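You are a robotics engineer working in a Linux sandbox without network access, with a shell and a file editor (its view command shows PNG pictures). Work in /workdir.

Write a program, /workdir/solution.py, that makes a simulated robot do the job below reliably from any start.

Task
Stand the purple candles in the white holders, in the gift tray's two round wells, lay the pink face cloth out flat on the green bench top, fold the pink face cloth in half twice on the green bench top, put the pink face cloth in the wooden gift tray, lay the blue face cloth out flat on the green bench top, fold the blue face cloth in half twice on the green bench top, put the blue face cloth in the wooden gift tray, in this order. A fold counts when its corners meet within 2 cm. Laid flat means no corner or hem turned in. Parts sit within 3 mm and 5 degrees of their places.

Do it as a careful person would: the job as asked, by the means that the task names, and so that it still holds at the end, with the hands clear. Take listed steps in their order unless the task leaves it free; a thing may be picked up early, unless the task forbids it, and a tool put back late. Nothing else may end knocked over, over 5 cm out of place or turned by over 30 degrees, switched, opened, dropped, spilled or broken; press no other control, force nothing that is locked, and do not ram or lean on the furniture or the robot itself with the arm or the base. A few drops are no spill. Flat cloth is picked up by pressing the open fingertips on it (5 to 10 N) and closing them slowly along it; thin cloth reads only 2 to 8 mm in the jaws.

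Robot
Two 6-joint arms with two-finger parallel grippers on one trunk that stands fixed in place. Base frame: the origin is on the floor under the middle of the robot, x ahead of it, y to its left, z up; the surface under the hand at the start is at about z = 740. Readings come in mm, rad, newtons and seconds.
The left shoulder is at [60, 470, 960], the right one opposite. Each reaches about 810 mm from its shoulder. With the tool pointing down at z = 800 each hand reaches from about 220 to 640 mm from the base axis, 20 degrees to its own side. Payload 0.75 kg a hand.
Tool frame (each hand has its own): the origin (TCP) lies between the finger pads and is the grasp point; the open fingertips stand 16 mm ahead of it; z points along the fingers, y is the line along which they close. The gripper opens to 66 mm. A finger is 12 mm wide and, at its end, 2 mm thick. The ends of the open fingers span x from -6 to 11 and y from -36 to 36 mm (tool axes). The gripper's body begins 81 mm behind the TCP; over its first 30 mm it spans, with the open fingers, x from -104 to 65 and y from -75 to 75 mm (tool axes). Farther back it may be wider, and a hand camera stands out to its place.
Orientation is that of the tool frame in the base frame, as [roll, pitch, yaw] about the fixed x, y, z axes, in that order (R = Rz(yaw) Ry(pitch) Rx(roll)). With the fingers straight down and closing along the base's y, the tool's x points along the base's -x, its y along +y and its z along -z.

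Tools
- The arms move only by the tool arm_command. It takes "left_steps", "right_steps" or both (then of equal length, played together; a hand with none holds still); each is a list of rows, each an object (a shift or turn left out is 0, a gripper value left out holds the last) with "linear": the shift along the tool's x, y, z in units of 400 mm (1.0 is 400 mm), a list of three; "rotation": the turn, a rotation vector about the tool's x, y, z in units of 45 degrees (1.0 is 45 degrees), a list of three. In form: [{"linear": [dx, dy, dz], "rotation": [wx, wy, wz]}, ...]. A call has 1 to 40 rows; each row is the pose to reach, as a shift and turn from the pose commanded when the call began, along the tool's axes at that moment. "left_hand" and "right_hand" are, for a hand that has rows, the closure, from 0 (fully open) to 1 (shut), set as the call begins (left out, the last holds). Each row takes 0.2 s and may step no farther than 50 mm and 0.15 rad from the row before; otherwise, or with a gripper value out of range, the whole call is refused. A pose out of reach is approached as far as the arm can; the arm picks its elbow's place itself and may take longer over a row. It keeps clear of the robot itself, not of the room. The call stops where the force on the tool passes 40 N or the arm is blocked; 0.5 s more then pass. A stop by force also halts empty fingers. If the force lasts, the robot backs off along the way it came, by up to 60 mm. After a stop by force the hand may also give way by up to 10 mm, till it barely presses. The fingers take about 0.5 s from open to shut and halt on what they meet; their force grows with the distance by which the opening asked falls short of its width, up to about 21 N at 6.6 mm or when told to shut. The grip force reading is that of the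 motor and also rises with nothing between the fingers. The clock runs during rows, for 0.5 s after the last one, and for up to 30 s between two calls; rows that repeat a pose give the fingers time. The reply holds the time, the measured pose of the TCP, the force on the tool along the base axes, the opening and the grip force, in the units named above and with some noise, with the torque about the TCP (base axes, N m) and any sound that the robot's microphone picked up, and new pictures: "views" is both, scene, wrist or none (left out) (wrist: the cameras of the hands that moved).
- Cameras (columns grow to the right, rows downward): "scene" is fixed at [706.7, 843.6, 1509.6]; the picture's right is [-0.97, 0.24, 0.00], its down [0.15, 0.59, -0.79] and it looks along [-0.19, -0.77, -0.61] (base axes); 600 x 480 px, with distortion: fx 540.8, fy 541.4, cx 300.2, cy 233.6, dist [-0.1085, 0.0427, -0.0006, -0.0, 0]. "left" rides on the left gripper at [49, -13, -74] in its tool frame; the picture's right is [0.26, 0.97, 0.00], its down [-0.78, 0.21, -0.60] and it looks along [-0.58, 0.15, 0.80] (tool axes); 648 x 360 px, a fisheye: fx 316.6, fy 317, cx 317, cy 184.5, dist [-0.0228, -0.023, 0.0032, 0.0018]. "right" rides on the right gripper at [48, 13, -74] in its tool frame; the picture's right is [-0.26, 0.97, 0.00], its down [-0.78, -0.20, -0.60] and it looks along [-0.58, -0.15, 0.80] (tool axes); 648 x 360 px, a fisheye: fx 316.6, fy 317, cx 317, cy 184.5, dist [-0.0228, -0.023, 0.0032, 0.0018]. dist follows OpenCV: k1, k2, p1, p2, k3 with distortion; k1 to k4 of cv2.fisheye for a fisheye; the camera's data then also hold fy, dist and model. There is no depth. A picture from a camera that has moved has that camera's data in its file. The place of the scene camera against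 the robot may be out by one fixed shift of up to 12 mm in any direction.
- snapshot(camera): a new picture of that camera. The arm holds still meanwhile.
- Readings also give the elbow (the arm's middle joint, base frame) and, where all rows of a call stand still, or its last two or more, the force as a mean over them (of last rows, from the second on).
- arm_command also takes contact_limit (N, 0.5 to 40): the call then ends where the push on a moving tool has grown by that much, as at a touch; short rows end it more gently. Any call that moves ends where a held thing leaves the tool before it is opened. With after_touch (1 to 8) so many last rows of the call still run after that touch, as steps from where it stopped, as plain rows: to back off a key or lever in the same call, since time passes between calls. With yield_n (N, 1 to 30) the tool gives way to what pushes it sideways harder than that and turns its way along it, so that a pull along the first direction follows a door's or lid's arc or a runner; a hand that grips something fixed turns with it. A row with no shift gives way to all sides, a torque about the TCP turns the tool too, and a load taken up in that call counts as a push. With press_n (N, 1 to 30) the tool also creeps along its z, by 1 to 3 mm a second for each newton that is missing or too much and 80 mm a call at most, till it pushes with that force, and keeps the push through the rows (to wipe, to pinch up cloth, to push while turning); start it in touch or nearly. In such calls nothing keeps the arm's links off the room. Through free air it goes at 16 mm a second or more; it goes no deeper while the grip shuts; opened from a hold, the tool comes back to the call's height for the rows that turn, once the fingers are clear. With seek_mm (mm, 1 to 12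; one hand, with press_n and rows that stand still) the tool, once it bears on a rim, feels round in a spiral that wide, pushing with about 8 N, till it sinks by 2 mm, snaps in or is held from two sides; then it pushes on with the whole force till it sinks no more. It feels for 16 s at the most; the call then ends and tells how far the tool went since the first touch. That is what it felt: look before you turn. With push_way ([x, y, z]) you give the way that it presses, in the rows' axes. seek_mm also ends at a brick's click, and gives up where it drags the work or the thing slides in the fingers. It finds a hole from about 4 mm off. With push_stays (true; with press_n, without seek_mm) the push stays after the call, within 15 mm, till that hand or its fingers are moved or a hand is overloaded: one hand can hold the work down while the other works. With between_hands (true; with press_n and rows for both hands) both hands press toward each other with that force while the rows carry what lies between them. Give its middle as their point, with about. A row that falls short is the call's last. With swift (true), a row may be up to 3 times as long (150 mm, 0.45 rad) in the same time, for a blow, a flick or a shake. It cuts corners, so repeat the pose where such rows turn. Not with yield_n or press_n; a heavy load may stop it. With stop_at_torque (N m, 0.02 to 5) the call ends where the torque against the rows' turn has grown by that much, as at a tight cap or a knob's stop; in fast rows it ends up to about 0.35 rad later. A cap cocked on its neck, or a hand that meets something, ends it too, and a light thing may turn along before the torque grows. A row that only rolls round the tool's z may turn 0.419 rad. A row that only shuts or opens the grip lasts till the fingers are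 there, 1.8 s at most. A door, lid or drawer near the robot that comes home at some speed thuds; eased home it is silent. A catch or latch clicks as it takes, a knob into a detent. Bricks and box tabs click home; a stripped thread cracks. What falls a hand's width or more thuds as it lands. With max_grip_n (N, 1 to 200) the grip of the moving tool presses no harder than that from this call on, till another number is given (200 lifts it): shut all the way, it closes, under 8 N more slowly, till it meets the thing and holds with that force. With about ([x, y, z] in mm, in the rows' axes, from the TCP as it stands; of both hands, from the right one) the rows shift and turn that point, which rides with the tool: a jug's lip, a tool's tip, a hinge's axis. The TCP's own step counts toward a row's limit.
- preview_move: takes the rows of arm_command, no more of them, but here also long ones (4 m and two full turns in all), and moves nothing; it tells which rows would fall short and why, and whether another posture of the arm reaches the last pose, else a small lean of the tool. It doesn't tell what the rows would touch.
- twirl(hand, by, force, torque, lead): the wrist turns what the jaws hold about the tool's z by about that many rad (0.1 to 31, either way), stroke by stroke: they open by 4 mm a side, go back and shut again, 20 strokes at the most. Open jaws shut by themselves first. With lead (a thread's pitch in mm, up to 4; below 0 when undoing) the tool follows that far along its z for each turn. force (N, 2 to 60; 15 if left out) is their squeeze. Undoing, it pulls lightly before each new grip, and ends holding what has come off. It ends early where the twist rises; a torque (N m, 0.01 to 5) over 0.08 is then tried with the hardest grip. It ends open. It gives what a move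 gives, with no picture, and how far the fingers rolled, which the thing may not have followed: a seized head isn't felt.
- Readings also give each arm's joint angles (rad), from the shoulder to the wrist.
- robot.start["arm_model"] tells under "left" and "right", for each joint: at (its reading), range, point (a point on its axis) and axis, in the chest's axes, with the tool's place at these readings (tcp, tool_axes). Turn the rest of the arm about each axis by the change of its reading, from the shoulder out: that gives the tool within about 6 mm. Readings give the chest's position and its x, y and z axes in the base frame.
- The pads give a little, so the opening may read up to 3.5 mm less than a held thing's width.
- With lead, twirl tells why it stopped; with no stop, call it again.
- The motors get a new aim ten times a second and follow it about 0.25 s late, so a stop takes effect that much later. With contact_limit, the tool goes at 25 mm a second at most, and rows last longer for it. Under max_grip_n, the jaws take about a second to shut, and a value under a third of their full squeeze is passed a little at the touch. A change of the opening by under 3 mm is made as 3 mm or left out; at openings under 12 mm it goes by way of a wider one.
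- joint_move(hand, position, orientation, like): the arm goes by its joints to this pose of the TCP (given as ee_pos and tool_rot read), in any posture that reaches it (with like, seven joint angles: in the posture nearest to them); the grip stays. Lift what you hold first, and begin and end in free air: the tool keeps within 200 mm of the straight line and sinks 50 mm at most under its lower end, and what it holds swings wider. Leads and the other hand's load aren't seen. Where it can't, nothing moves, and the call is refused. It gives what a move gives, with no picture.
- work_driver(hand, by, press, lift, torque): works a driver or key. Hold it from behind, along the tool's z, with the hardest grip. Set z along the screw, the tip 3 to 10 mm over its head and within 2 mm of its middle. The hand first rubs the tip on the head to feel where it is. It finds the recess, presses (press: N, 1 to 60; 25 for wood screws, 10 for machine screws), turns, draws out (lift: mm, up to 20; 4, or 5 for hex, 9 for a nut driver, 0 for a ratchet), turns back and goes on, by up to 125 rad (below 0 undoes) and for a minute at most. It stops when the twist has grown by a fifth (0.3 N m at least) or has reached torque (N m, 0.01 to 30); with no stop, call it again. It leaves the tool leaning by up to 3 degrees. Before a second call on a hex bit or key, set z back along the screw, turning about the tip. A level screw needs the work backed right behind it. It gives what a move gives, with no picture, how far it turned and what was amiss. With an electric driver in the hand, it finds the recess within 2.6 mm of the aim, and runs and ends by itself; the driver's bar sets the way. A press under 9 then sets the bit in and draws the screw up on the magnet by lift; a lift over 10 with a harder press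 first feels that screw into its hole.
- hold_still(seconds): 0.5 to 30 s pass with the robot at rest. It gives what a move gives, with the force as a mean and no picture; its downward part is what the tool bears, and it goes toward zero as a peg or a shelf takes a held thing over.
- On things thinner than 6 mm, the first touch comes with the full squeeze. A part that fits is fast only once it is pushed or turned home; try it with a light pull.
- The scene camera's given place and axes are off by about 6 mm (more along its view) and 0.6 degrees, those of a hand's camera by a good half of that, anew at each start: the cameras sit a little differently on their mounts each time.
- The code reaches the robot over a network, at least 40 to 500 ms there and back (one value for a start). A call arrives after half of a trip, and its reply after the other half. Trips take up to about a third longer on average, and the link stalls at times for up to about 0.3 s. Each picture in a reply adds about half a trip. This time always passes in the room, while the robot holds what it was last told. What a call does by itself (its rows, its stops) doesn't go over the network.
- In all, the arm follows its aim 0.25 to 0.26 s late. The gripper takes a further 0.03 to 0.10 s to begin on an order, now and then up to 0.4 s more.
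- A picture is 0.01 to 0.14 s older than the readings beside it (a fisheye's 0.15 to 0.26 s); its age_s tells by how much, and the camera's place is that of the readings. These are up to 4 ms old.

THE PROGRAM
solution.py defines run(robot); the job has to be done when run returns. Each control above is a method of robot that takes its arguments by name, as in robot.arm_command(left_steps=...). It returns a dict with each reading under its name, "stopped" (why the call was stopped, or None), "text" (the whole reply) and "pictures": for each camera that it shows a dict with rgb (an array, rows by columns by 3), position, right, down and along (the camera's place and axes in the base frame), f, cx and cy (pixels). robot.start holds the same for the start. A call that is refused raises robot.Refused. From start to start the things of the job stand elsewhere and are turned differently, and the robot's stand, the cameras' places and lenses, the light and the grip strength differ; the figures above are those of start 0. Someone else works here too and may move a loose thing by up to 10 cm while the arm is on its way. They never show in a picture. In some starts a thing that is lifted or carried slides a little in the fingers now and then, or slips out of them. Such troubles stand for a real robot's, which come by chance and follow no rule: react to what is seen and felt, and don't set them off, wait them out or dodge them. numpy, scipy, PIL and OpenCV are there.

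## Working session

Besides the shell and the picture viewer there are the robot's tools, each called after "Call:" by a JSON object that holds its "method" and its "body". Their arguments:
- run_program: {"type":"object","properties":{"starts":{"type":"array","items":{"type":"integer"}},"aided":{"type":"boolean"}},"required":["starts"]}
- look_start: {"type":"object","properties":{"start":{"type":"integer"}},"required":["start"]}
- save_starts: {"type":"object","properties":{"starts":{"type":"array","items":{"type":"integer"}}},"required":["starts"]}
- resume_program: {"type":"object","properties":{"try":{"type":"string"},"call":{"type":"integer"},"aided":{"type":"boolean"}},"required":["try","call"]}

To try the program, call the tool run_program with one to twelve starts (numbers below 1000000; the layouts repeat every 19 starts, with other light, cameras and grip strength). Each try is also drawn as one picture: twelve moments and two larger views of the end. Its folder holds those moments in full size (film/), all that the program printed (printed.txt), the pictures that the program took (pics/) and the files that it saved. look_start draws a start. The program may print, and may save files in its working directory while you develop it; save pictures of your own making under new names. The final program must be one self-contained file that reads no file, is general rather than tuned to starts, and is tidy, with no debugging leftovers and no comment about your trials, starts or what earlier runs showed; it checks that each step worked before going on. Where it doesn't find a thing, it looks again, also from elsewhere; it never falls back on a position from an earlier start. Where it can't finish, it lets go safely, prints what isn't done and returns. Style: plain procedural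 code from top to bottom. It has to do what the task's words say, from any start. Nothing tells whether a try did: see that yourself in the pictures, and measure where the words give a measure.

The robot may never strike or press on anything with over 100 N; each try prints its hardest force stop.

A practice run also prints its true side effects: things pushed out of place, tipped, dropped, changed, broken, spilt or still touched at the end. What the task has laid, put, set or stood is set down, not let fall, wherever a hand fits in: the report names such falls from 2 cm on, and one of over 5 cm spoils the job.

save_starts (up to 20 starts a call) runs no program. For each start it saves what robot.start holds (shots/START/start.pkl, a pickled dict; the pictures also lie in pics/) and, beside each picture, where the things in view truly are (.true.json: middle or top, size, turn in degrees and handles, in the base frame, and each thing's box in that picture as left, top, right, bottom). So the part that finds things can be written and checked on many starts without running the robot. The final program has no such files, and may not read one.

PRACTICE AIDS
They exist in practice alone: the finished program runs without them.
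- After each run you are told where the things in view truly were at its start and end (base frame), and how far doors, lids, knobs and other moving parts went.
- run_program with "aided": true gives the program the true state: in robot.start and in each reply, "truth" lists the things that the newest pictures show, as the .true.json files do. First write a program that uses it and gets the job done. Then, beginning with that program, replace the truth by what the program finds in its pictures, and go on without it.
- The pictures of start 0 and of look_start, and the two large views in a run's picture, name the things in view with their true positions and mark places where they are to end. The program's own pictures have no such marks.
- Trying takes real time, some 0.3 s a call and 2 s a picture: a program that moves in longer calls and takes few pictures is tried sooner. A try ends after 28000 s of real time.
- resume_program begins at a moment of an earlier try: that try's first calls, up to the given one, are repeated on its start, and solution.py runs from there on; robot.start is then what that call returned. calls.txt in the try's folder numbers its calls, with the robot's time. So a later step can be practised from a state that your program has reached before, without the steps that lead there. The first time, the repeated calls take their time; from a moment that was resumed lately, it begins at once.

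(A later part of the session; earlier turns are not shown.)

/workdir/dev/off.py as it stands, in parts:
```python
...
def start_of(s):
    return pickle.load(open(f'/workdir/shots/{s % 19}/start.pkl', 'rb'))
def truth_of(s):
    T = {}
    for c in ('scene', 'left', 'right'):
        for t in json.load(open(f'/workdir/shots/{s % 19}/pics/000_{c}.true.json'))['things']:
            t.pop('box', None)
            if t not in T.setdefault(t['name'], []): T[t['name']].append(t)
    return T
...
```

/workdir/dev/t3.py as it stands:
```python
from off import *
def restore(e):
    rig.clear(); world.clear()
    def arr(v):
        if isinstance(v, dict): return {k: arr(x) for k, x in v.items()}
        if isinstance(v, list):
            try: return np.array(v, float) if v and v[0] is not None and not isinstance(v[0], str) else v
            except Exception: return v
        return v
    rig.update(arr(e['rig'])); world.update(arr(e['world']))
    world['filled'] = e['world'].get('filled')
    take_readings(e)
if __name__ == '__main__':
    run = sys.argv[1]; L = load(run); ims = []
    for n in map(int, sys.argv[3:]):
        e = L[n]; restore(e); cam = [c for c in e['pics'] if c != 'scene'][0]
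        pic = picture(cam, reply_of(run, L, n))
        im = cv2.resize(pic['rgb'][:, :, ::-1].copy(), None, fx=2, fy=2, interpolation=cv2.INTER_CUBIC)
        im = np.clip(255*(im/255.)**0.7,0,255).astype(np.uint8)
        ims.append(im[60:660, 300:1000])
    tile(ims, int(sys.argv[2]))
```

```bash
cd /workdir && cat src/p3_parts.py dev/x.py dev/wrap.py
```

```text
# ---------------------------------------------------------------- getting to know the bench

def look_at_tray(hand, pose):
    """Calibrate a hand and its camera on the tray, seen from a pose; False if the tray doesn't fit the picture."""
    reply = go(hand, raised(hand, 130.0), pose, grip=OPEN, rest=2, views='wrist')
    calibrate_mount(hand, picture(hand, reply))
    motion, count = align_tray(picture(hand, reply), rig[hand]['pose'][:3], np.array([0.06, 0.06, 0.08, 12.0, 12.0, 5.0]))
    dbg('look_at_tray', hand, count, np.degrees(motion[:3]), motion[3:], rig[hand]['mount'])
    if count < 80:
        return False
    correct_hand(hand, motion)
    return True


def tray_viewpoint(hand, attempt):
    if hand == 'right':
        tip = from_tray([-TRAY_HALF[0] + 10.0 * attempt, 0.0, 160.0 + 35.0 * attempt])
        return pose_at(hand, tip, world['tray'][2])
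    outward = heading(arm_bearing(hand, world['tray']))
    poses = (pose_at(hand, at_height(world['tray'][:2] - back * outward, 190.0 + 35.0 * attempt),
                     bearing(outward), 0.45 * outward) for back in range(260, 900, 20))
    return next(pose for pose in poses if in_reach(hand, pose))


def survey():
    """Find the bench and the tray, and bring both hands and the scene camera into one frame."""
    world['filled'] = [None, None]
    for attempt in itertools.count():
        pic = picture('scene', park(views='scene'))
        if find_bench(pic) and find_tray(pic):
            break
        if attempt == 2:
            raise GiveUp('the green bench or the tray is not in view')
    rig['scene_shift'][2] -= world['tray_rise']
    for hand in ('left', 'right'):
        if not any(look_at_tray(hand, tray_viewpoint(hand, attempt)) for attempt in range(3)):
            raise GiveUp('the %s camera does not find the tray' % hand)
        if hand == 'left':
            park([hand])
    low_view = pose_at('right', from_tray([WELLS[0, 0], 0.0, 75.0]), world['tray'][2])
    sight_on_tray('right', go('right', low_view, speed=120.0, rest=2, views='wrist'), [])
    common = np.r_[(rig['left']['shift'] + rig['right']['shift'])[:2] / 2, 0.0]
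    rig['scene_shift'] -= common
    world['tray'] -= common
    world['bench'] -= common[:2]
    for hand in HANDS:
        rig[hand]['shift'] -= common
        update_pose(hand)


# ---------------------------------------------------------------- holders and candles

def look_for_parts():
    """The loose holders and candles, and everything on the bench that a hand or a carried part must clear."""
    pic = picture('scene', park(views='scene'))
    find_tray(pic)
    world['parts'] = [(kind, place) for kind in PARTS for place in find_parts(pic, kind, *world['bench'])]
    points = grid(*world['bench'], 10.0)
    cloth = np.maximum(colour(pic, 'pink'), colour(pic, 'blue'))
    heaps = np.minimum(plan_view(pic, cloth, points, 5.0), plan_view(pic, cloth, points, 25.0)) > 0.5
    world['heaps'] = points[heaps & on_bench(points, 25.0)]
    dbg('parts', [(k, p) for k, p in world['parts']])


def obstacles(apart_from):
    """Rows of x, y, radius and height for what stands on the bench, but for the part at the given place."""
    rows = [[*place, PARTS[kind]['radius'], PARTS[kind]['height'] + 7.0]
            for kind, place in world['parts'] if length(place - apart_from) > 30.0]
    rows += [[*place, 7.0, 50.0] for place in world['heaps']]
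    rows += [[*place[:2], 2.0, TRAY_HEIGHT] for place in from_tray(at_height(
        grid(-TRAY_HALF, TRAY_HALF + 1.0, 20.0).reshape(-1, 2), 0.0))]
    rows += [[*from_tray(np.r_[well, 0.0])[:2], WELL_RADIUS, 56.0 if filled == 'holder' else 80.0]
             for well, filled in zip(WELLS, world['filled']) if filled]
    return np.array(rows)


def best_grasp(hand, place, others):
    """The yaw and the forward lean that reach a place with the most room for the fingers, and their cost."""
    best = (np.inf, 0.0, 0.0)
    for swing in np.arange(-1.6, 1.61, 0.2):
        yaw = arm_bearing(hand, place) + swing
        fingers = place + np.outer([-42.0, 42.0], heading(yaw + np.pi / 2))
        room = (length(fingers[:, None] - others[:, :2]) - others[:, 2]).min()
        for lean in np.arange(0.0, 0.95 if abs(swing) < 0.9 else 0.01, 0.05):
            if all(in_reach(hand, pose_at(hand, at_height(place, h), yaw, lean * heading(yaw))) for h in (25.0, 110.0)):
                cost = 0.05 * abs(swing) + (0.5 + lean if lean else 0.0) + max(0.0, 25.0 - room) / 25.0
                best = min(best, (cost, yaw, lean))
                break
    return best


def holds(hand, kind):
    return abs(rig[hand]['width'] + 0.5 - 2 * PARTS[kind]['radius']) < 3.5


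def see_held_part(hand, kind, pic, axis_spread):
    """Measure where the part sits in the fingers (tool frame)."""
    arm = rig[hand]
    spread = np.array([axis_spread, axis_spread, 1e-3, 3.0, 3.0, 3.0])
    top, axis, count = fit_part(pic, kind, arm['pose'][:3] + arm['axes'] @ arm['top'], arm['axes'] @ arm['axis'], spread)
    if count > 28:
        arm['top'], arm['axis'] = arm['axes'].T @ (top - arm['pose'][:3]), arm['axes'].T @ axis
    dbg('held', kind, count, arm['top'], np.degrees(arm['axis'][:2]), 'top', top, np.degrees(axis[:2]))


def pick_part(hand, kind, place, yaw, lean):
    """Close in on a part by the hand's camera, grip it near its top and lift it; False if it isn't held."""
    arm, part = rig[hand], PARTS[kind]

    def over(height):
        return pose_at(hand, at_height(place, height), yaw, lean * heading(yaw))

    go(hand, raised(hand, 115.0), over(115.0), grip=OPEN)
    for search in (45.0, 20.0, 20.0):
        pic = picture(hand, go(hand, over(92.0), speed=120.0, rest=2, views='wrist'))
        seen = find_parts(pic, kind, place - search, place + search, 1.0)
        if not seen:
            return False
        top, _, count = fit_part(pic, kind, at_height(seen[0], part['height']), UP, np.array([0.01, 0.01, 1e-3, 4, 4, 3]))
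        dbg('pick', hand, kind, 'expected', place, 'seen', seen[0], top, count)
        place = top[:2]
        if length(place - tip_of(arm['pose'])[:2]) < 10.0:
            break
    height = top[2] - TABLE
    if not in_reach(hand, shifted(over(height), UP * -30.0)) and length(arm['pose'][:2] - over(height)[:2]) > 15.0:
        return False
    go(hand, over(height + 14.0), speed=100.0)
    go(hand, over(height - part['grip']), speed=80.0)
    if length(tip_of(arm['pose']) - at_height(place, height - part['grip'])) > 2.5:
        go(hand, over(height - part['grip']))
    stay([hand], 3, grip=0.0)
    if not holds(hand, kind):
        stay([hand], 2, grip=OPEN)
        return False
    arm['top'] = arm['axes'].T @ (top - arm['pose'][:3]) * [1, 0, 1]
    arm['axis'] = unit(arm['axes'].T @ UP * [1, 0, 1])
    reply = go(hand, shifted(arm['pose'], UP * 22.0), speed=120.0, rest=1, views='wrist')
    if holds(hand, kind):
        see_held_part(hand, kind, picture(hand, reply), 0.02)
    return holds(hand, kind)


def pose_for_foot(hand, kind, foot, yaw):
    """The pose that has the held part upright with the middle of its foot at a point."""
    arm = rig[hand]
    pose = pose_at(hand, foot, yaw)
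    axis = tool_axes(pose) @ arm['axis']
    pose[4:] = unit(axis[:2]) * np.arccos(min(1.0, axis[2]))
    pose[:3] = foot - tool_axes(pose) @ (arm['top'] - PARTS[kind]['height'] * arm['axis'])
    return pose


def foot_of(hand, kind):
    arm = rig[hand]
    return arm['pose'][:3] + arm['axes'] @ (arm['top'] - PARTS[kind]['height'] * arm['axis'])


def carry_part(hand, kind, goal, yaw):
    """Carry the held part over what lies in its way to a point."""
    start = foot_of(hand, kind)
    others = obstacles(start[:2])
    gaps = length(np.linspace(start[:2], goal[:2], 30)[:, None] - others[:, :2]).min(axis=0) - others[:, 2]
    height = max(others[gaps < 55.0, 3].max(initial=0.0) + 16.0, 25.0, goal[2] - TABLE)
    go(hand, pose_for_foot(hand, kind, at_height(start[:2], height), rig[hand]['pose'][3]), speed=120.0)
    if holds(hand, kind):
        go(hand, pose_for_foot(hand, kind, at_height(goal[:2], height), yaw), speed=160.0)
    return holds(hand, kind)


def let_go_of_part(hand):
    stay([hand], 2, grip=OPEN)
    return go(hand, shifted(rig[hand]['pose'], UP * 55.0), speed=150.0, rest=2, views='wrist')


def set_part_down(hand, kind, place, yaw):
    if carry_part(hand, kind, at_height(place, 25.0), yaw):
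        go(hand, pose_for_foot(hand, kind, at_height(place, 10.0), yaw), speed=100.0)
        go(hand, pose_for_foot(hand, kind, at_height(place, -9.0), yaw), speed=20.0, contact_limit=7.0)
        let_go_of_part(hand)


def free_place(hand, origin, lean):
    """A place with room around it that this hand reaches at its lean, and the right hand upright."""
    others, best = obstacles(origin), (-np.inf, None)
    for place in grid(*world['bench'], 15.0).reshape(-1, 2):
        yaw = arm_bearing(hand, place)
        if (on_bench(place, 55.0) and in_reach('right', pose_at('right', at_height(place, 160.0), 0.0))
                and in_reach(hand, pose_at(hand, at_height(place, 130.0), yaw, lean * heading(yaw)))):
            room = (length(place - others[:, :2]) - others[:, 2]).min()
            best = max(best, (min(room, 75.0) - 0.02 * length(place - origin), place), key=lambda entry: entry[0])
    return best[1] if best[0] > 32.0 else None


def covered_by(pic, cylinders):
    """The pixels covered by upright cylinders, each given by its foot, radius and height."""
    mask = np.zeros(pic['dark'].shape, np.uint8)
    for foot, radius, height in cylinders:
        rings = np.concatenate([circle_edges(foot + UP * z, radius, 24)[:, 0] for z in (0.0, height)])
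        cv2.fillConvexPoly(mask, cv2.convexHull(project(pic, rings).astype(np.int32)), 1)
    return mask > 0


def filled_wells():
    return [(from_tray(np.r_[well, BLOCK_HEIGHT]), WELL_RADIUS, 30.0 if filled == 'holder' else 50.0)
            for well, filled in zip(WELLS, world['filled']) if filled]


def sight_on_tray(hand, reply, cylinders):
    """Correct the hand's pose by the tray in its picture; False if the tray isn't where it was."""
    pic, spread = picture(hand, reply), np.array([0.01, 0.01, 0.015, 5.0, 5.0, 2.5])
    motion, count = align_tray(pic, rig[hand]['pose'][:3], spread, covered_by(pic, cylinders + filled_wells()))
    dbg('quiet sight', count, np.degrees(motion[:3]), motion[3:])
    found = count >= 30 and length(motion[3:]) < 14.0
    if found:
        correct_hand(hand, motion)
    return found


def sight_on_mouth(hand, kind, reply, mouth):
    """Measure the held part and the rim that it has to pass in one picture; None if the rim doesn't show."""
    see_held_part(hand, kind, picture(hand, reply), 0.015)
    held = [(foot_of(hand, kind), PARTS[kind]['radius'], PARTS[kind]['height'])]
    sight_on_tray(hand, reply, held)
    pic, held = picture(hand, reply), [(foot_of(hand, kind), PARTS[kind]['radius'] - 0.5, PARTS[kind]['height'])]
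    radii = [WELL_RADIUS] if kind == 'holder' else [HOLDER_BORE, PARTS['holder']['radius'] - 0.2]
    edges = np.concatenate([circle_edges(mouth, radius, 140 // len(radii)) for radius in radii])
    fits = [fit_edges(pic, edges, mouth, np.array([1e-3, 1e-3, 1e-3, 2.0, 2.0, 1e-3]), widths, hidden=covered_by(pic, held))
            for widths in ((3, 2, 2), (9, 5, 3, 2))]
    motion, count = max(fits, key=lambda fit: fit[1])
    dbg('mouth', [f[1] for f in fits], motion[3:], 'foot', foot_of(hand, kind) - mouth - motion[3:])
    return mouth + motion[3:] if count >= 14 else None


def seat_part(hand, kind, well):
    """Lower the held part into a well, or into the holder in it, till it is just over the floor there."""
    floor = TRAY_FLOOR if kind == 'holder' else TRAY_FLOOR + HOLDER_FLOOR
    rim = BLOCK_HEIGHT if kind == 'holder' else TRAY_FLOOR + PARTS['holder']['height']
    depth = min(rim - floor, PARTS[kind]['height'] - PARTS[kind]['grip'] - 2.0)
    mouth, yaw = from_tray(np.r_[well, rim]), world['tray'][2]

    def lower_to(gap, **options):
        return go(hand, pose_for_foot(hand, kind, mouth + UP * gap, yaw), **options)

    if not carry_part(hand, kind, mouth + UP * 22.0, yaw):
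        return False
    for _ in range(4):
        sighted = False
        for gap in (16.0, 9.0):
            reply = lower_to(gap, speed=80.0, rest=2, views='wrist')
            if not holds(hand, kind):
                return False
            seen = sight_on_mouth(hand, kind, reply, mouth)
            if seen is not None:
                mouth, sighted = seen, True
        if not sighted:
            return False
        for _ in range(4):
            lower_to(3.5)
            dbg('foot', foot_of(hand, kind) - mouth)
            if length((foot_of(hand, kind) - mouth)[:2]) < 1.1:
                break
        reply = lower_to(-7.0, speed=25.0, rest=1, contact_limit=6.0, views='wrist')
        see_held_part(hand, kind, picture(hand, reply), 0.04)
        dbg('in', foot_of(hand, kind) - mouth)
        if foot_of(hand, kind)[2] < mouth[2] - 3.5:
            lower_to(2.0 - depth, speed=50.0)
            dbg('down', foot_of(hand, kind) - mouth)
            if foot_of(hand, kind)[2] < mouth[2] + 9.0 - depth:
                return True
        go(hand, shifted(rig[hand]['pose'], UP * (mouth[2] + 22.0 - foot_of(hand, kind)[2])), speed=120.0)
    return False


def shows_seated(hand, kind, well, reply):
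    """Whether the hand's picture shows the part upright at its full depth."""
    foot = from_tray(np.r_[well, TRAY_FLOOR if kind == 'holder' else TRAY_FLOOR + HOLDER_FLOOR])
    radius, height = PARTS[kind]['radius'], PARTS[kind]['height']
    sight_on_tray(hand, reply, [(foot + UP * 19.0, WELL_RADIUS, height - 19.0)])
    pic, top = picture(hand, reply), foot + UP * height
    if kind == 'candle':
        rim = PARTS['holder']['height'] - HOLDER_FLOOR
        expected = covered_by(pic, [(foot + UP * rim, radius, height - rim)]) & ~pic['dark']
        seen = (colour(pic, 'purple') > 0) & covered_by(pic, [(foot + UP * rim, 1.6 * radius, height - 15.0)])
        dbg('seated', kind, (expected & seen).sum() / max(1, (expected | seen).sum()))
        return (expected & seen).sum() > 0.55 * (expected | seen).sum()
    motion, count = fit_edges(pic, part_edges(kind, top, UP, pic['position'])[:-32], top,
                              np.array([0.05, 0.05, 1e-3, 3.0, 3.0, 3.0]), (10, 6, 3, 2))
    dbg('seated', kind, count, np.degrees(motion[:3]), motion[3:])
    return count > 18 and length(motion[3:5]) < 7.0 and abs(motion[5]) < 9.0


def leave_seated(hand, kind, well):
    """Let go of the part; whether it is then seen in its place, from near or from higher up."""
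    if shows_seated(hand, kind, well, let_go_of_part(hand)):
        return True
    return shows_seated(hand, kind, well, go(hand, shifted(rig[hand]['pose'], [-15.0, 0.0, 35.0]), rest=2, views='wrist'))


def stand_part(kind, index):
    """Bring a holder into a well, or a candle into the holder there."""
    for _ in range(8):
        look_for_parts()
        places = [place for name, place in world['parts'] if name == kind]
        if not places:
            continue
        grasps = [(best_grasp(hand, place, obstacles(place)), hand, place) for hand in HANDS for place in places]
        (_, yaw, lean), hand, place = min(grasps, key=lambda entry: entry[0][0] + 0.5 * (entry[1] == 'left')
                                          + 1e-4 * length(entry[2] - world['tray'][:2]))
        direct = hand == 'right' and lean == 0.0
        if not direct:
            lean = max(lean, 0.25)
            stop = free_place(hand, place, lean)
        dbg('stand', kind, index, hand, place, yaw, lean)
        if not pick_part(hand, kind, place, yaw, lean):
            continue
        place = foot_of(hand, kind)[:2]
        if not direct:
            set_part_down(hand, kind, stop, arm_bearing(hand, stop))
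        elif seat_part(hand, kind, WELLS[index]):
            if leave_seated(hand, kind, WELLS[index]):
                world['filled'][index] = kind
                return
        elif holds(hand, kind):
            set_part_down(hand, kind, place, yaw)
    raise GiveUp('a %s could not be stood in its place' % kind)


def stand_candles():
    far_first = np.argsort([from_tray(np.r_[well, 0.0])[1] for well in WELLS])
    for kind in ('holder', 'candle'):
        for index in far_first:
            stand_part(kind, index)


MOVES = 14


def run(robot):
    set_up(robot)
    survey()
    stand_candles()
    dbg('CANDLES DONE')
    for name in SPOTS:
        try:
            pack_cloth(name)
            dbg('PACKED', name)
        except GiveUp as problem:
            dbg('GAVE UP', problem)
            print(problem)
            break
    free_hands()
    park()


# ======== development only ========
import json as _json, time as _time, traceback as _tb, pickle as _pk
_N = [0]; _T0 = [0]; TRUTH = {}; _CLK = [0]
np.set_printoptions(precision=1, suppress=True, linewidth=200)


def dbg(*a):
    txt = ' '.join(('%.2f' % x) if isinstance(x, float) else str(x) for x in a)
    with open('dbg.txt', 'a') as f:
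        f.write('[%d %.0fs] %s\n' % (_N[0] - 1, _CLK[0], txt))


def dump(name, **k):
    with open('d%03d_%s.pkl' % (_N[0] - 1, name), 'wb') as f:
        _pk.dump(k, f)


def _plain(v):
    if isinstance(v, dict): return {k: _plain(x) for k, x in v.items() if k not in ('robot', 'model_')}
    if isinstance(v, (list, tuple)): return [_plain(x) for x in v]
    return v.tolist() if hasattr(v, 'tolist') else v


def _log(name, kw, r):
    e = {k: v for k, v in r.items() if k not in ('pictures', 'text', 'arm_model')}
    e['call'] = name; e['real'] = _time.time() - _T0[0]
    e['kw'] = {k: (len(v) if k.endswith('steps') else v) for k, v in kw.items()}
    e['last'] = {k: v[-1] for k, v in kw.items() if k.endswith('steps')}
    e['pics'] = {c: {k: v for k, v in p.items() if k != 'rgb'} for c, p in (r.get('pictures') or {}).items()}
    if e['pics']:
        e['rig'] = rig; e['world'] = {k: v for k, v in world.items() if k != 'heaps'}
    for c, p in (r.get('pictures') or {}).items():
        cv2.imwrite('n%03d_%s.png' % (_N[0], c), np.ascontiguousarray(p['rgb'][:, :, ::-1]))
    for t in r.get('truth') or []:
        if 'cloth' in t['name']: TRUTH[t['name'].split()[0]] = t
    with open('log.jsonl', 'a') as f:
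        f.write(_json.dumps(_plain(e)) + '\n')
    _N[0] += 1; _CLK[0] = r.get('clock', _CLK[0])
    if r.get('stopped'): dbg('STOPPED', r['stopped'][:110])
    for k in r:
        if 'out of reach' in k: dbg('SHORT', k[:6], r[k])
    if 'sound' in r.get('text', ''): dbg('SOUND', [l for l in r['text'].split('\n') if 'sound' in l])


class _Proxy:
    def __init__(self, robot):
        self._r = robot; self.start = robot.start; self.Refused = robot.Refused
        _T0[0] = _time.time(); _log('start', {}, robot.start)

    def __getattr__(self, name):
        def call(**kw):
            r = getattr(self._r, name)(**kw)
            _log(name, kw, r)
            return r
        return call


def _arr(v):
    if isinstance(v, dict): return {k: (x if k == 'model' else _arr(x)) for k, x in v.items()}
    if isinstance(v, list):
        try: return np.array(v, float) if v and v[0] is not None and not isinstance(v[0], str) else v
        except Exception: return v
    return v


def resume(robot):
    rig.clear(); world.clear()
    rig.update(_arr(STATE['rig'])); world.update(_arr(STATE['world'])); rig['robot'] = robot
    for h in HANDS:
        rig[h]['model'] = STATE['model'][h]; rig[h]['lead'] = np.zeros(7)
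    take_readings(robot.hold_still(seconds=0.5))
    for h in HANDS: rig[h]['sent_axes'] = rig[h]['read_axes']


def tell(name='pink', tag=''):
    if name not in TRUTH: return
    t = TRUTH[name]; c = np.array(t['own_corners'])
    dbg('TRUTH', tag, name, ' '.join('%d,%d,%d' % (p[0], p[1], p[2] - 740) for p in c), 'sides', length((c - np.roll(c, -1, 0))[:, :2]).round().astype(int).tolist(),
        'spread %d' % length(c[:, None, :2] - c[:, :2]).max(), 'open', t.get('lies_open'), 'top %d' % (t.get('top_z', 740) - 740))
    return c


_run = run


def run(robot):
    try:
        _run(_Proxy(robot))
    except Exception:
        dbg(_tb.format_exc()); print(_tb.format_exc()[-700:])
    print('real %.0f s' % (_time.time() - _T0[0]))
```

```bash
cd /workdir && python3 dev/sm.py 029 | cut -c1-220; python3 dev/fs.py 029 | cut -c1-200 | head -60; cat dev/fs.py dev/off.py
```

```text
029_start0 candles 204s [115]o.44 L [125]o.46 LR miss [133]o.45 L short [143]o.47 LR short [154]o1.00 [165]F1(20,15) [180]F2(36) [194]T(17) 
    PACKED [195]o.20 L short unseen [198]o.20 L short HELDUP [207]o.29 L short [217]o.45 LR miss [225]o.44 L [235]o.56 LR LOST HELDUP [249]o.67 LR [260]o.83 LR nopose [262]o.83 LR [273]o.95 LR [284]o1.00 [295]F1(16,13) [
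    PACKED 773s
029_start1 candles 147s [90]o.40 L [100]o.52 LR [111]o1.00 [122]F1(21,18) [137]F2(39) FORCE [151]T(44) 
    PACKED [152]o.25 L [162]o.35 LR [173]o.58 LR [176]o.58 LR [179]o.58 L [189]o.51 LR [200]o.75 LR [211]o.79 LR [222]o1.00 [233]F1(17,5) [248]F2(15) [262]T(22) 
    PACKED 578s
029_start4 candles 334s [203]o.43 L [213]o.60 LR short [224]o.76 LR [235]o1.00 LR short [246]o1.00 LR [257]o1.00 SLIP [266]o1.00 LR [277]o1.00 LR [288]o1.00 L nopose [290]o1.00 LR [301]o1.00 LR miss short [309]o.99 L sho
029_start5 candles 168s [98]o.43 L [108]o.43 L miss [116]o.43 LR [127]o.65 LR [138]o.67 LR [149]o.66 LR [160]o.67 L [170]o.51 L [180]o.41 LR unseen [182]o.41 L [192]o.49 L [202]o.41 L short LOST HELDUP [211]o.41 L [221]o
029_start6 candles 187s [110]o.43 L [120]o.51 LR [131]o.92 LR [142]o1.00 [153]F1(15,14) LOST [168]F2(20) FORCE [182]T(19) 
    PACKED [183]o.21 L [193]o.39 LR miss [201]o.40 L [211]o.42 LR nopose [213]o.42 LR [224]o.89 LR [235]o1.00 [246]F1(16,13) [261]F2(14) [275]T(25) 
    PACKED 624s
029_start7 candles 172s [103]o.41 L [113]o.46 LR [124]o.98 [135]F1(21,12) LOST [150]F2(27) [164]T(23) 
    PACKED [165]o.30 L short [175]o.33 L LOST HELDUP [184]o.33 L LOST HELDUP [193]o.33 LR SLIP [208]o.68 LR [219]o1.00 [230]F1(21,13) [245]F2(21) [259]T(22) 
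    PACKED 575s
029_start8 FORCE candles 212s [124]o.44 L [134]o.54 LR short [145]o.63 LR [156]o.99 [167]F1(48,25) [182]F2(77) LR [193]o.33 L short [203]o.57 LR [214]o.70 LR SLIP [228]o.48 LR miss miss [236]o.49 L [246]o.73 LR miss [254
029_start9 candles 305s [177]o.41 L miss [185]o.42 L [195]o.58 LR unseen [197]o.58 L [207]o.46 LR nopose [209]o.46 LR nopose [211]o.46 L LOST SLIP [221]o.64 L [231]o.57 LR LOST HELDUP LOST SLIP [246]o.30 LR [257]o.68 L m
029_start11 candles 215s [116]o.41 LR [119]o.41 L [129]o.51 LR [140]o.91 LR miss [148]o.93 LR [159]o1.00 [170]F1(27,9) [185]F2(29) [199]T(44) 
    PACKED [200]o.20 L [210]o.36 LR [221]o.36 LR [232]o.40 LR [243]o.44 LR [254]o.43 LR [265]o.42 L short miss [273]o.43 LR miss [281]o.43 L miss [289]o.44 L short [299]o.45 LR [310]o.67 LR [321]o1.00 [332]F1(21,3) GAVEU
029_start12 candles 159s [90]o.44 L [100]o.34 LR miss [108]o.34 L [118]o.42 LR nopose [120]o.42 L [130]o.52 LR [133]o.52 LR nopose [135]o.52 L [145]o.71 LR [156]o.97 [167]F1(20,12) LR short [178]o.54 LR [189]o.96 LR [200
029_start14 GAVEUP 250s
029_start15 LOST GAVEUP 95s
 0 154 g[18,8]   i[24,19]  F1 L   7,-12 R  17,-10 g28 | F2  17,-10  28,-24  22,-24 | T   1, 17  13,  6   9,  1
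 0 284 g[27,13]  i[20,21]  F1 L -11,-12 R  10, -8 g32 | F2  10,-12  10,  3  20,  0 | T   1,  2  -1, 15  10, 14
 1 111 g[23,0]   i[20,22]  F1 L   0,-18 R  17,-11 g35 | F2  20, -6   2, 23  -5, 25 | T  13, -1  -6, 31 -13, 35
 1 222 g[20,9]   i[19,20]  F1 L   1,-16 R   3, -4 g34 | F2   4, -6   4,  6  -1,  9 | T   5, -7   3,  8  -3, 14
 6 142 g[16,17]  i[21,21]  F1 L  -4,-13 R   6,-13 g24 | F2   8,-13  11,-10  17,-11 | T   7,  6  11,  7  17, 10
 6 235 g[14,7]   i[23,19]  F1 L  -9,-13 R   6,-12 g28 | F2   4, -7   5, -3  13,  4 | T   0, 11   2, 14   6, 25
 7 124 g[28,25]  i[27,21]  F1 L  -7,-19 R   0,-11 g30 | F2   1,-12   5, 15  10,  5 | T   5, -2  -2, 20   4, 17
 7 219 g[8,12]   i[22,21]  F1 L   3,-13 R  17,-12 g24 | F2  18,-11  17,  5  17,  8 | T  15,  2  14, 18  13, 18
 8 156 g[23,33]  i[21,26]  F1 L  10,-23 R  42,-24 g50 | F2  41,-27  28, 49  19, 44
11 159 g[16,23]  i[24,21]  F1 L -13,-23 R   2, -8 g43 | F2   0,-12   3, 14  19, 10 | T  14,-18  21, 21  34, 22
11 321 g[15,9]   i[24,19]  F1 L  10,-18 R   0,  3 g38
12 156 g[19,11]  i[21,20]  F1 L  -5,-20 R   5,-10
"""fs.py RUNPREFIX: fold errors. Corners named by the flat state: nl nr (near, bottom layer) fl fr (far)"""
import sys, glob, re, numpy as np
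def rd(x):
    return np.array([[int(v) for v in p.split(',')] for p in re.findall(r'-?\d+,-?\d+,-?\d+',x)],float)
f=lambda v:'%3d,%3d'%(v[0],v[1])
for run in sorted(glob.glob(f'/workdir/runs/{sys.argv[1]}*'),key=lambda r:(r.split('/')[-1][:3],int(r.split('start')[1].split('_')[0]))):
    line=''; 
    for l in open(run+'/dbg.txt'):
        m=re.match(r'\[(\d+) (\d+)s\] (.*)',l)
        if not m: continue
        n,t,x=m.groups()
        if x.startswith('TRUTH folds 0'):
            if line: print(line); line=''
            c=rd(x); o=np.argsort(c[:,0]); near,far=o[:2],o[2:]
            nr,nl=near[np.argsort(c[near,1])]; fr,fl=far[np.argsort(c[far,1])]; c0=c
            ax=(c[fl]+c[fr]-c[nl]-c[nr])[:2]; ax/=np.hypot(*ax); A=np.array([ax,[-ax[1],ax[0]]]); n0=n
        elif x.startswith('goals'): g=x.split('gathered')[1].strip()
        elif x.startswith('taut tips'): ins=x.split('insets')[1].strip()
        elif x.startswith('TRUTH down'): cd=rd(x)
        elif x.startswith('TRUTH folds 1'):
            c=rd(x); line='%s %3s g%-8s i%-8s F1 L %s R %s'%(run.split('start')[1].rjust(2),n0,g.replace(' ',''),ins.replace(' ',''),f(A@(c[fl]-c[nl])[:2]),f(A@(c[fr]-c[nr])[:2]))
        elif x.startswith('fold 2 at'): line+=' g'+x.split()[-1]
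        elif x.startswith('TRUTH folds 2') or x.startswith('TRUTH folds 3'):
            c=rd(x); line+=' | %s '%('F2' if 'folds 2' in x else 'T')+' '.join(f((c[k]-c[nr])[:2]) for k in (fr,fl,nl))
    if line: print(line)
"""offline helpers: load the program's parts with a fake robot"""
import sys, json, pickle, glob, numpy as np, cv2
np.set_printoptions(precision=2, suppress=True, linewidth=160)
NS = {}
VERBOSE = [False]
def dbg(*a, **k):
    if VERBOSE[0]: print(*a)
NS['dbg'] = dbg; NS['dump'] = lambda *a, **k: None
for f in sorted(glob.glob('/workdir/src/p*.py')):
    exec(compile(open(f).read(), f, 'exec'), NS)
globals().update({k: v for k, v in NS.items() if not k.startswith('__')})
class Fake:
    def __init__(s, start): s.start = start
    def hold_still(s, seconds): return s.start
def start_of(s):
    return pickle.load(open(f'/workdir/shots/{s % 19}/start.pkl', 'rb'))
def truth_of(s):
    T = {}
    for c in ('scene', 'left', 'right'):
        for t in json.load(open(f'/workdir/shots/{s % 19}/pics/000_{c}.true.json'))['things']:
            t.pop('box', None)
            if t not in T.setdefault(t['name'], []): T[t['name']].append(t)
    return T
def load(run):
    return [json.loads(l) for l in open(f'{run}/log.jsonl')]
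def reply_of(run, L, n):
    r = dict(L[n]); r['pictures'] = {}
    for cam, d in r['pics'].items():
        c = {k: (np.array(v) if isinstance(v, list) else v) for k, v in d.items()}
        c['rgb'] = cv2.imread(f'{run}/n{n:03d}_{cam}.png')[:, :, ::-1].copy()
        r['pictures'][cam] = c
    return r
def draw(pic, pts, col=(0, 0, 255), im=None, k=1):
    im = cv2.resize(pic['rgb'][:, :, ::-1].copy(), None, fx=k, fy=k, interpolation=cv2.INTER_CUBIC) if im is None else im
    for p in project(pic, np.asarray(pts).reshape(-1, 3)):
        cv2.circle(im, (int(round((p[0] + .5) * k - .5)), int(round((p[1] + .5) * k - .5))), 1, col, -1)
    return im
def tile(ims, cols, out='/workdir/view/a.png'):
    h, w = max(i.shape[0] for i in ims), max(i.shape[1] for i in ims)
    ims = [np.pad(i, ((0, h - i.shape[0]), (0, w - i.shape[1]), (0, 0))) for i in ims]
    while len(ims) % cols: ims.append(ims[0] * 0)
    cv2.imwrite(out, np.vstack([np.hstack(ims[k:k + cols]) for k in range(0, len(ims), cols)]))
```

```bash
cd /workdir && python3 - <<'E'
import json
L=[json.loads(l) for l in open('runs/029_start1/log.jsonl')]
e=[x for x in L if x.get('truth')][-1]
for t in e['truth']:
    print(json.dumps(t)[:900])
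E
cat dev/lg.py dev/d.sh dev/show.py dev/pv.py; nproc; df -h /workdir | tail -1
```

```text
{"name": "white votive holder", "centre": [330.0, -245.0, 769.0], "size": [49.0, 49.0, 48.0], "yaw": 129.0, "tilt": 0, "foot_top_z": [745.0, 793.0]}
{"name": "purple votive candle", "centre": [330.0, -328.0, 785.0], "size": [39.0, 39.0, 69.0], "yaw": 94.0, "tilt": 0, "foot_top_z": [751.0, 820.0]}
{"name": "white votive holder", "centre": [330.0, -329.0, 769.0], "size": [49.0, 49.0, 48.0], "yaw": -39.0, "tilt": 0, "foot_top_z": [745.0, 793.0]}
{"name": "purple votive candle", "centre": [331.0, -245.0, 785.0], "size": [39.0, 39.0, 69.0], "yaw": -84.0, "tilt": 0, "foot_top_z": [751.0, 820.0]}
{"name": "pink face cloth", "centre": [578.0, -279.0, 760.0], "corners": [[509.0, -217.0, 764.0], [522.0, -353.0, 748.0], [644.0, -352.0, 760.0], [634.0, -216.0, 757.0]], "top_z": 782.0, "own_corners": [[522.0, -353.0, 748.0], [535.0, -354.0, 761.0], [516.0, -322.0, 765.0], [509.0, -318.0, 778.0]], "lies_open": 0.28}
{"name": "green bench top", "top": [599.0, -5.0, 740.0], "size": [820.0, 680.0], "yaw": -90.0}
{"name": "blue face cloth", "centre": [428.0, -276.0, 761.0], "corners": [[368.0, -210.0, 779.0], [377.0, -346.0, 752.0], [477.0, -352.0, 758.0], [492.0, -215.0, 756.0]], "top_z": 785.0, "own_corners": [[377.0, -346.0, 752.0], [375.0, -331.0, 766.0], [369.0, -325.0, 777.0], [372.0, -339.0, 750.0]], "lies_open": 0.26}
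{"name": "lantern knob", "centre": [359.0, 490.0, 754.0], "size": [28.0, 28.0, 28.0], "yaw": 90.0, "tilt": 0, "foot_top_z": [740.0, 768.0]}
{"name": "cream pillar candle", "centre": [359.0, 565.0, 778.0], "size": [38.0, 38.0, 77.0], "yaw": -90.0, "tilt": 0, "foot_top_z": [740.0, 817.0]}
{"name": "brass candle cup", "centre": [359.0, 645.0, 756.0], "size": [47.0, 47.0, 32.0], "yaw": -90.0, "tilt": 0, "foot_top_z": [740.0, 772.0]}
{"name": "lantern roof", "centre": [519.0, 555.0, 776.0], "size": [140.0, 140.0, 73.0], "yaw": -90.0, "tilt": 0, "foot_top_z": [740.0, 813.0]}
{"name": "wooden gift tray", "centre": [496.0, -289.0, 757.0], "size": [180.0, 400.0, 34.0], "yaw": -90.0, "tilt": 0, "foot_top_z": [740.0, 774.0]}
{"name": "red t-shirt", "centre": [505.0, -638.0, 771.0], "corners": [[408.0, -579.0, 749.0], [493.0, -751.0, 746.0], [607.0, -656.0, 742.0], [515.0, -545.0, 745.0]], "top_z": 849.0, "own_corners": [[434.0, -640.0, 741.0], [496.0, -639.0, 742.0], [534.0, -734.0, 741.0], [447.0, -558.0, 746.0]], "lies_open": 0.19, "neck": [588.0, -636.0, 743.0]}
"""lg.py RUN first last [hand] [name]: calls with the true corners"""
import json,glob,sys
run=glob.glob(f'/workdir/runs/{sys.argv[1]}*')[0]; a,b=int(sys.argv[2]),int(sys.argv[3]); name=sys.argv[5] if len(sys.argv)>5 else 'pink'
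L=[json.loads(l) for l in open(run+'/log.jsonl')]; last=None
for n,e in list(enumerate(L))[a:b+1]:
    c=[t['own_corners'] for t in e.get('truth') or [] if t['name'].startswith(name)]
    s=' '.join('%d,%d,%d'%(p[0],p[1],p[2]-740) for p in c[0]) if c else ''
    hs=[h for h in ('left','right') if h+'_steps' in e['kw'] and (len(sys.argv)<5 or sys.argv[4] in (h[0],'b'))]
    print(n,'P%g'%e['kw']['press_n'] if 'press_n' in e['kw'] else '', ' '.join('%s %d,%d,%.0f W%.1f'%(h[0],*(e[h+'_ee_pos'][:2]),e[h+'_ee_pos'][2]-740,e[h+'_width']) for h in hs), '|', s if s!=last else '='); last=s
#!/bin/bash
# d.sh RUN first last [width] : dbg lines of calls first..last
awk -v a=$2 -v b=$3 '{n=substr($1,2)+0; if ($1 ~ /^\[/ && n>=a && n<=b) print}' /workdir/runs/$1/dbg.txt | { [ -n "$Q" ] && cat || grep -v quiet; } | sed "s/array//g; s/  */ /g; s/'//g; s/\[ /[/g; s/ [0-9]*s\]/]/; s/stopped in //" | cut -c1-${4:-150}
"""show.py cols width n[slr]...: pictures of the last run; scene pictures are cut to the cloth"""
import sys, glob, cv2, numpy as np
R=sorted(glob.glob('/workdir/runs/*'))[-1]; args=sys.argv[1:]
if not args[0].isdigit(): R='/workdir/runs/'+args.pop(0)
cols,w=int(args[0]),int(args[1]); ims=[]
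for a in args[2:]:
    cam={'s':'scene','l':'left','r':'right'}[a[-1]]; im=cv2.imread(f'{R}/n{int(a[:-1]):03d}_{cam}.png')
    if cam=='scene':
        f=cv2.GaussianBlur(im,(0,0),2).astype(float)+8; m=(f[...,2]>1.15*f[...,1])&(f[...,0]>1.02*f[...,1])&(f[...,1]>70)
        n,lab,st,ce=cv2.connectedComponentsWithStats(m.astype(np.uint8)); cx,cy=ce[1+st[1:,4].argmax()] if n>1 else (300,240)
        x=int(np.clip(cx-117,0,600-234)); y=int(np.clip(cy-65,0,480-130)); im=im[y:y+130,x:x+234]
    else: im=np.clip(255*(im/255.)**0.75,0,255).astype(np.uint8)
    im=cv2.resize(im,(w,w*360//648),interpolation=cv2.INTER_CUBIC if cam=='scene' else cv2.INTER_AREA); cv2.putText(im,a,(3,15),0,.5,(0,255,255),1); ims.append(im)
while len(ims)%cols: ims.append(ims[0]*0)
cv2.imwrite('/workdir/view/a.png',np.vstack([np.hstack(ims[k:k+cols]) for k in range(0,len(ims),cols)]))
"""pv.py cols RUN:n,n,n ... plan views with the planned holds"""
from t11 import *
import re
ims=[]; low=(230,-200); high=(720,500); step=float(sys.argv[2])
for a in sys.argv[3:]:
    run,ns=a.split(':'); run='../runs/'+run; L=load(run); D=open(run+'/dbg.txt').read().split('\n')
    for n in map(int,ns.split(',')):
        name=[l.split()[5] for l in D if l.startswith(f'[{n} ') and 'TRUTH folds' in l][0]
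        im=view(run,L,n,name,low,high,step); f=lambda p:(int((p[1]-low[1])/step),int((p[0]-low[0])/step))
        for l in D:
            if l.startswith(f'[{n} ') and 'PLAN' in l:
                for h,p in re.findall(r"'(left|right)': \(array\((\[.*?\])\)",l): cv2.putText(im,h[0].upper(),(f(eval(p))[0]-5,f(eval(p))[1]+5),0,.5,(0,0,255),2)
        ims.append(im)
tile(ims,int(sys.argv[1]))
2
/dev/vda        252G  3.7G   78G   5% /
```

```bash
cd /workdir/dev && python3 - <<'E'
from off import *
for s in range(19):
    T=truth_of(s)
    f=lambda n:[np.array(t['centre'][:2]).astype(int).tolist() for t in T.get(n,[])][:1]
    yc=T['green bench top'][0]['top'][1]
    b=np.array(T['blue face cloth'][0]['corners'])[:,:2]; p=np.array(T['pink face cloth'][0]['corners'])[:,:2]
    print(s,'yc',yc,'pink',f('pink face cloth'),'blue',f('blue face cloth'),b.min(0),b.max(0),'tray',f('wooden gift tray'), 'cam', np.round(start_of(s)['pictures']['scene']['position']))
E
python3 sm.py 029 | cut -c1-600 | sed -n '5,6p;11,12p;15,20p'; cat t17.py | head -50
```

```text
    PACKED [152]o.25 L [162]o.35 LR [173]o.58 LR [176]o.58 LR [179]o.58 L [189]o.51 LR [200]o.75 LR [211]o.79 LR [222]o1.00 [233]F1(17,5) [248]F2(15) [262]T(22) 
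    PACKED 578s
    PACKED 624s
029_start7 candles 172s [103]o.41 L [113]o.46 LR [124]o.98 [135]F1(21,12) LOST [150]F2(27) [164]T(23) 
029_start8 FORCE candles 212s [124]o.44 L [134]o.54 LR short [145]o.63 LR [156]o.99 [167]F1(48,25) [182]F2(77) LR [193]o.33 L short [203]o.57 LR [214]o.70 LR SLIP [228]o.48 LR miss miss [236]o.49 L [246]o.73 LR miss [254]o.73 LR [265]o.79 LR GAVEUP 616s
029_start9 candles 305s [177]o.41 L miss [185]o.42 L [195]o.58 LR unseen [197]o.58 L [207]o.46 LR nopose [209]o.46 LR nopose [211]o.46 L LOST SLIP [221]o.64 L [231]o.57 LR LOST HELDUP LOST SLIP [246]o.30 LR [257]o.68 L miss [265]o.69 L [275]o.56 LR [286]o1.00 GAVEUP 649s
029_start11 candles 215s [116]o.41 LR [119]o.41 L [129]o.51 LR [140]o.91 LR miss [148]o.93 LR [159]o1.00 [170]F1(27,9) [185]F2(29) [199]T(44) 
    PACKED [200]o.20 L [210]o.36 LR [221]o.36 LR [232]o.40 LR [243]o.44 LR [254]o.43 LR [265]o.42 L short miss [273]o.43 LR miss [281]o.43 L miss [289]o.44 L short [299]o.45 LR [310]o.67 LR [321]o1.00 [332]F1(21,3) GAVEUP 852s
029_start12 candles 159s [90]o.44 L [100]o.34 LR miss [108]o.34 L [118]o.42 LR nopose [120]o.42 L [130]o.52 LR [133]o.52 LR nopose [135]o.52 L [145]o.71 LR [156]o.97 [167]F1(20,12) LR short [178]o.54 LR [189]o.96 LR [200]o.79 LR short GAVEUP 488s
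029_start14 GAVEUP 250s
from t3 import *
import re
S=[]
for run in sorted(glob.glob('../runs/029_*')):
    L=load(run); D=open(run+'/dbg.txt').read().split('\n'); last=None; prev=None
    ns=[(int(l[1:].split()[0]),l.split()[5]) for l in D if 'TRUTH folds 0' in l]
    for k,(n,name) in enumerate(ns):
        if 'scene' not in L[n]['pics']: continue
        restore(L[n]); pic=picture('scene',reply_of(run,L,n)); o=cloth_outline(pic,name)
        if o is None: continue
        t=[t for t in L[n]['truth'] if t['name'].startswith(name+' face')][0]
        # what came before: hands' positions at the last opening
        m=ns[k-1][0] if k and ns[k-1][1]==name else None; kind='start'; rel=[]
        if m is not None:
            carried=[j for j in range(m,n) if any(0.8<L[j].get(h+'_width',66)<22 and L[j][h+'_ee_pos'][2]>900 for h in HANDS)]
            if carried:
                j=max(j for j in range(m,n) if any(0.8<L[j].get(h+'_width',66)<22 for h in HANDS))
                rel=[np.array(L[j][h+'_ee_pos'][:2]) for h in HANDS if 0.8<L[j].get(h+'_width',66)<22]
                kind='L' if len(rel)==1 else 'LR'
            else: kind='same'
        plan=[l for l in D if l.startswith(f'[{n} ') and 'PLAN' in l]
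        holds=[np.array(eval(p)) for h,p in re.findall(r"'(left|right)': \(array\((\[.*?\])\)",plan[0])] if plan else []
        W=[float(l.split()[-1]) for l in D if 'pinched' in l and 'TRUTH' not in l and n<int(l[1:].split()[0])<(ns[k+1][0] if k+1<len(ns) else 999)][:len(holds)]
        S.append(dict(run=run,n=n,name=name,o=o,true=np.array(t['own_corners']),open=t['lies_open'],kind=kind,rel=rel,holds=holds,W=W,cam=pic['position']))
pickle.dump(S,open('states.pkl','wb')); print(len(S))
for a,b in zip(S,S[1:]):
    if a['run']==b['run'] and a['name']==b['name'] and a['holds']:
        print(a['run'][-7:],a['n'],a['kind'],'%.2f'%a['open'],'->','%.2f'%b['open'],b['kind'],[int(length(a['true'][:,:2]-h).min()) for h in a['holds']],a['W'],end="")
        print()Traceback (most recent call last):
  File "<stdin>", line 7, in <module>
  File "<stdin>", line 4, in <lambda>
KeyError: 'centre'
```

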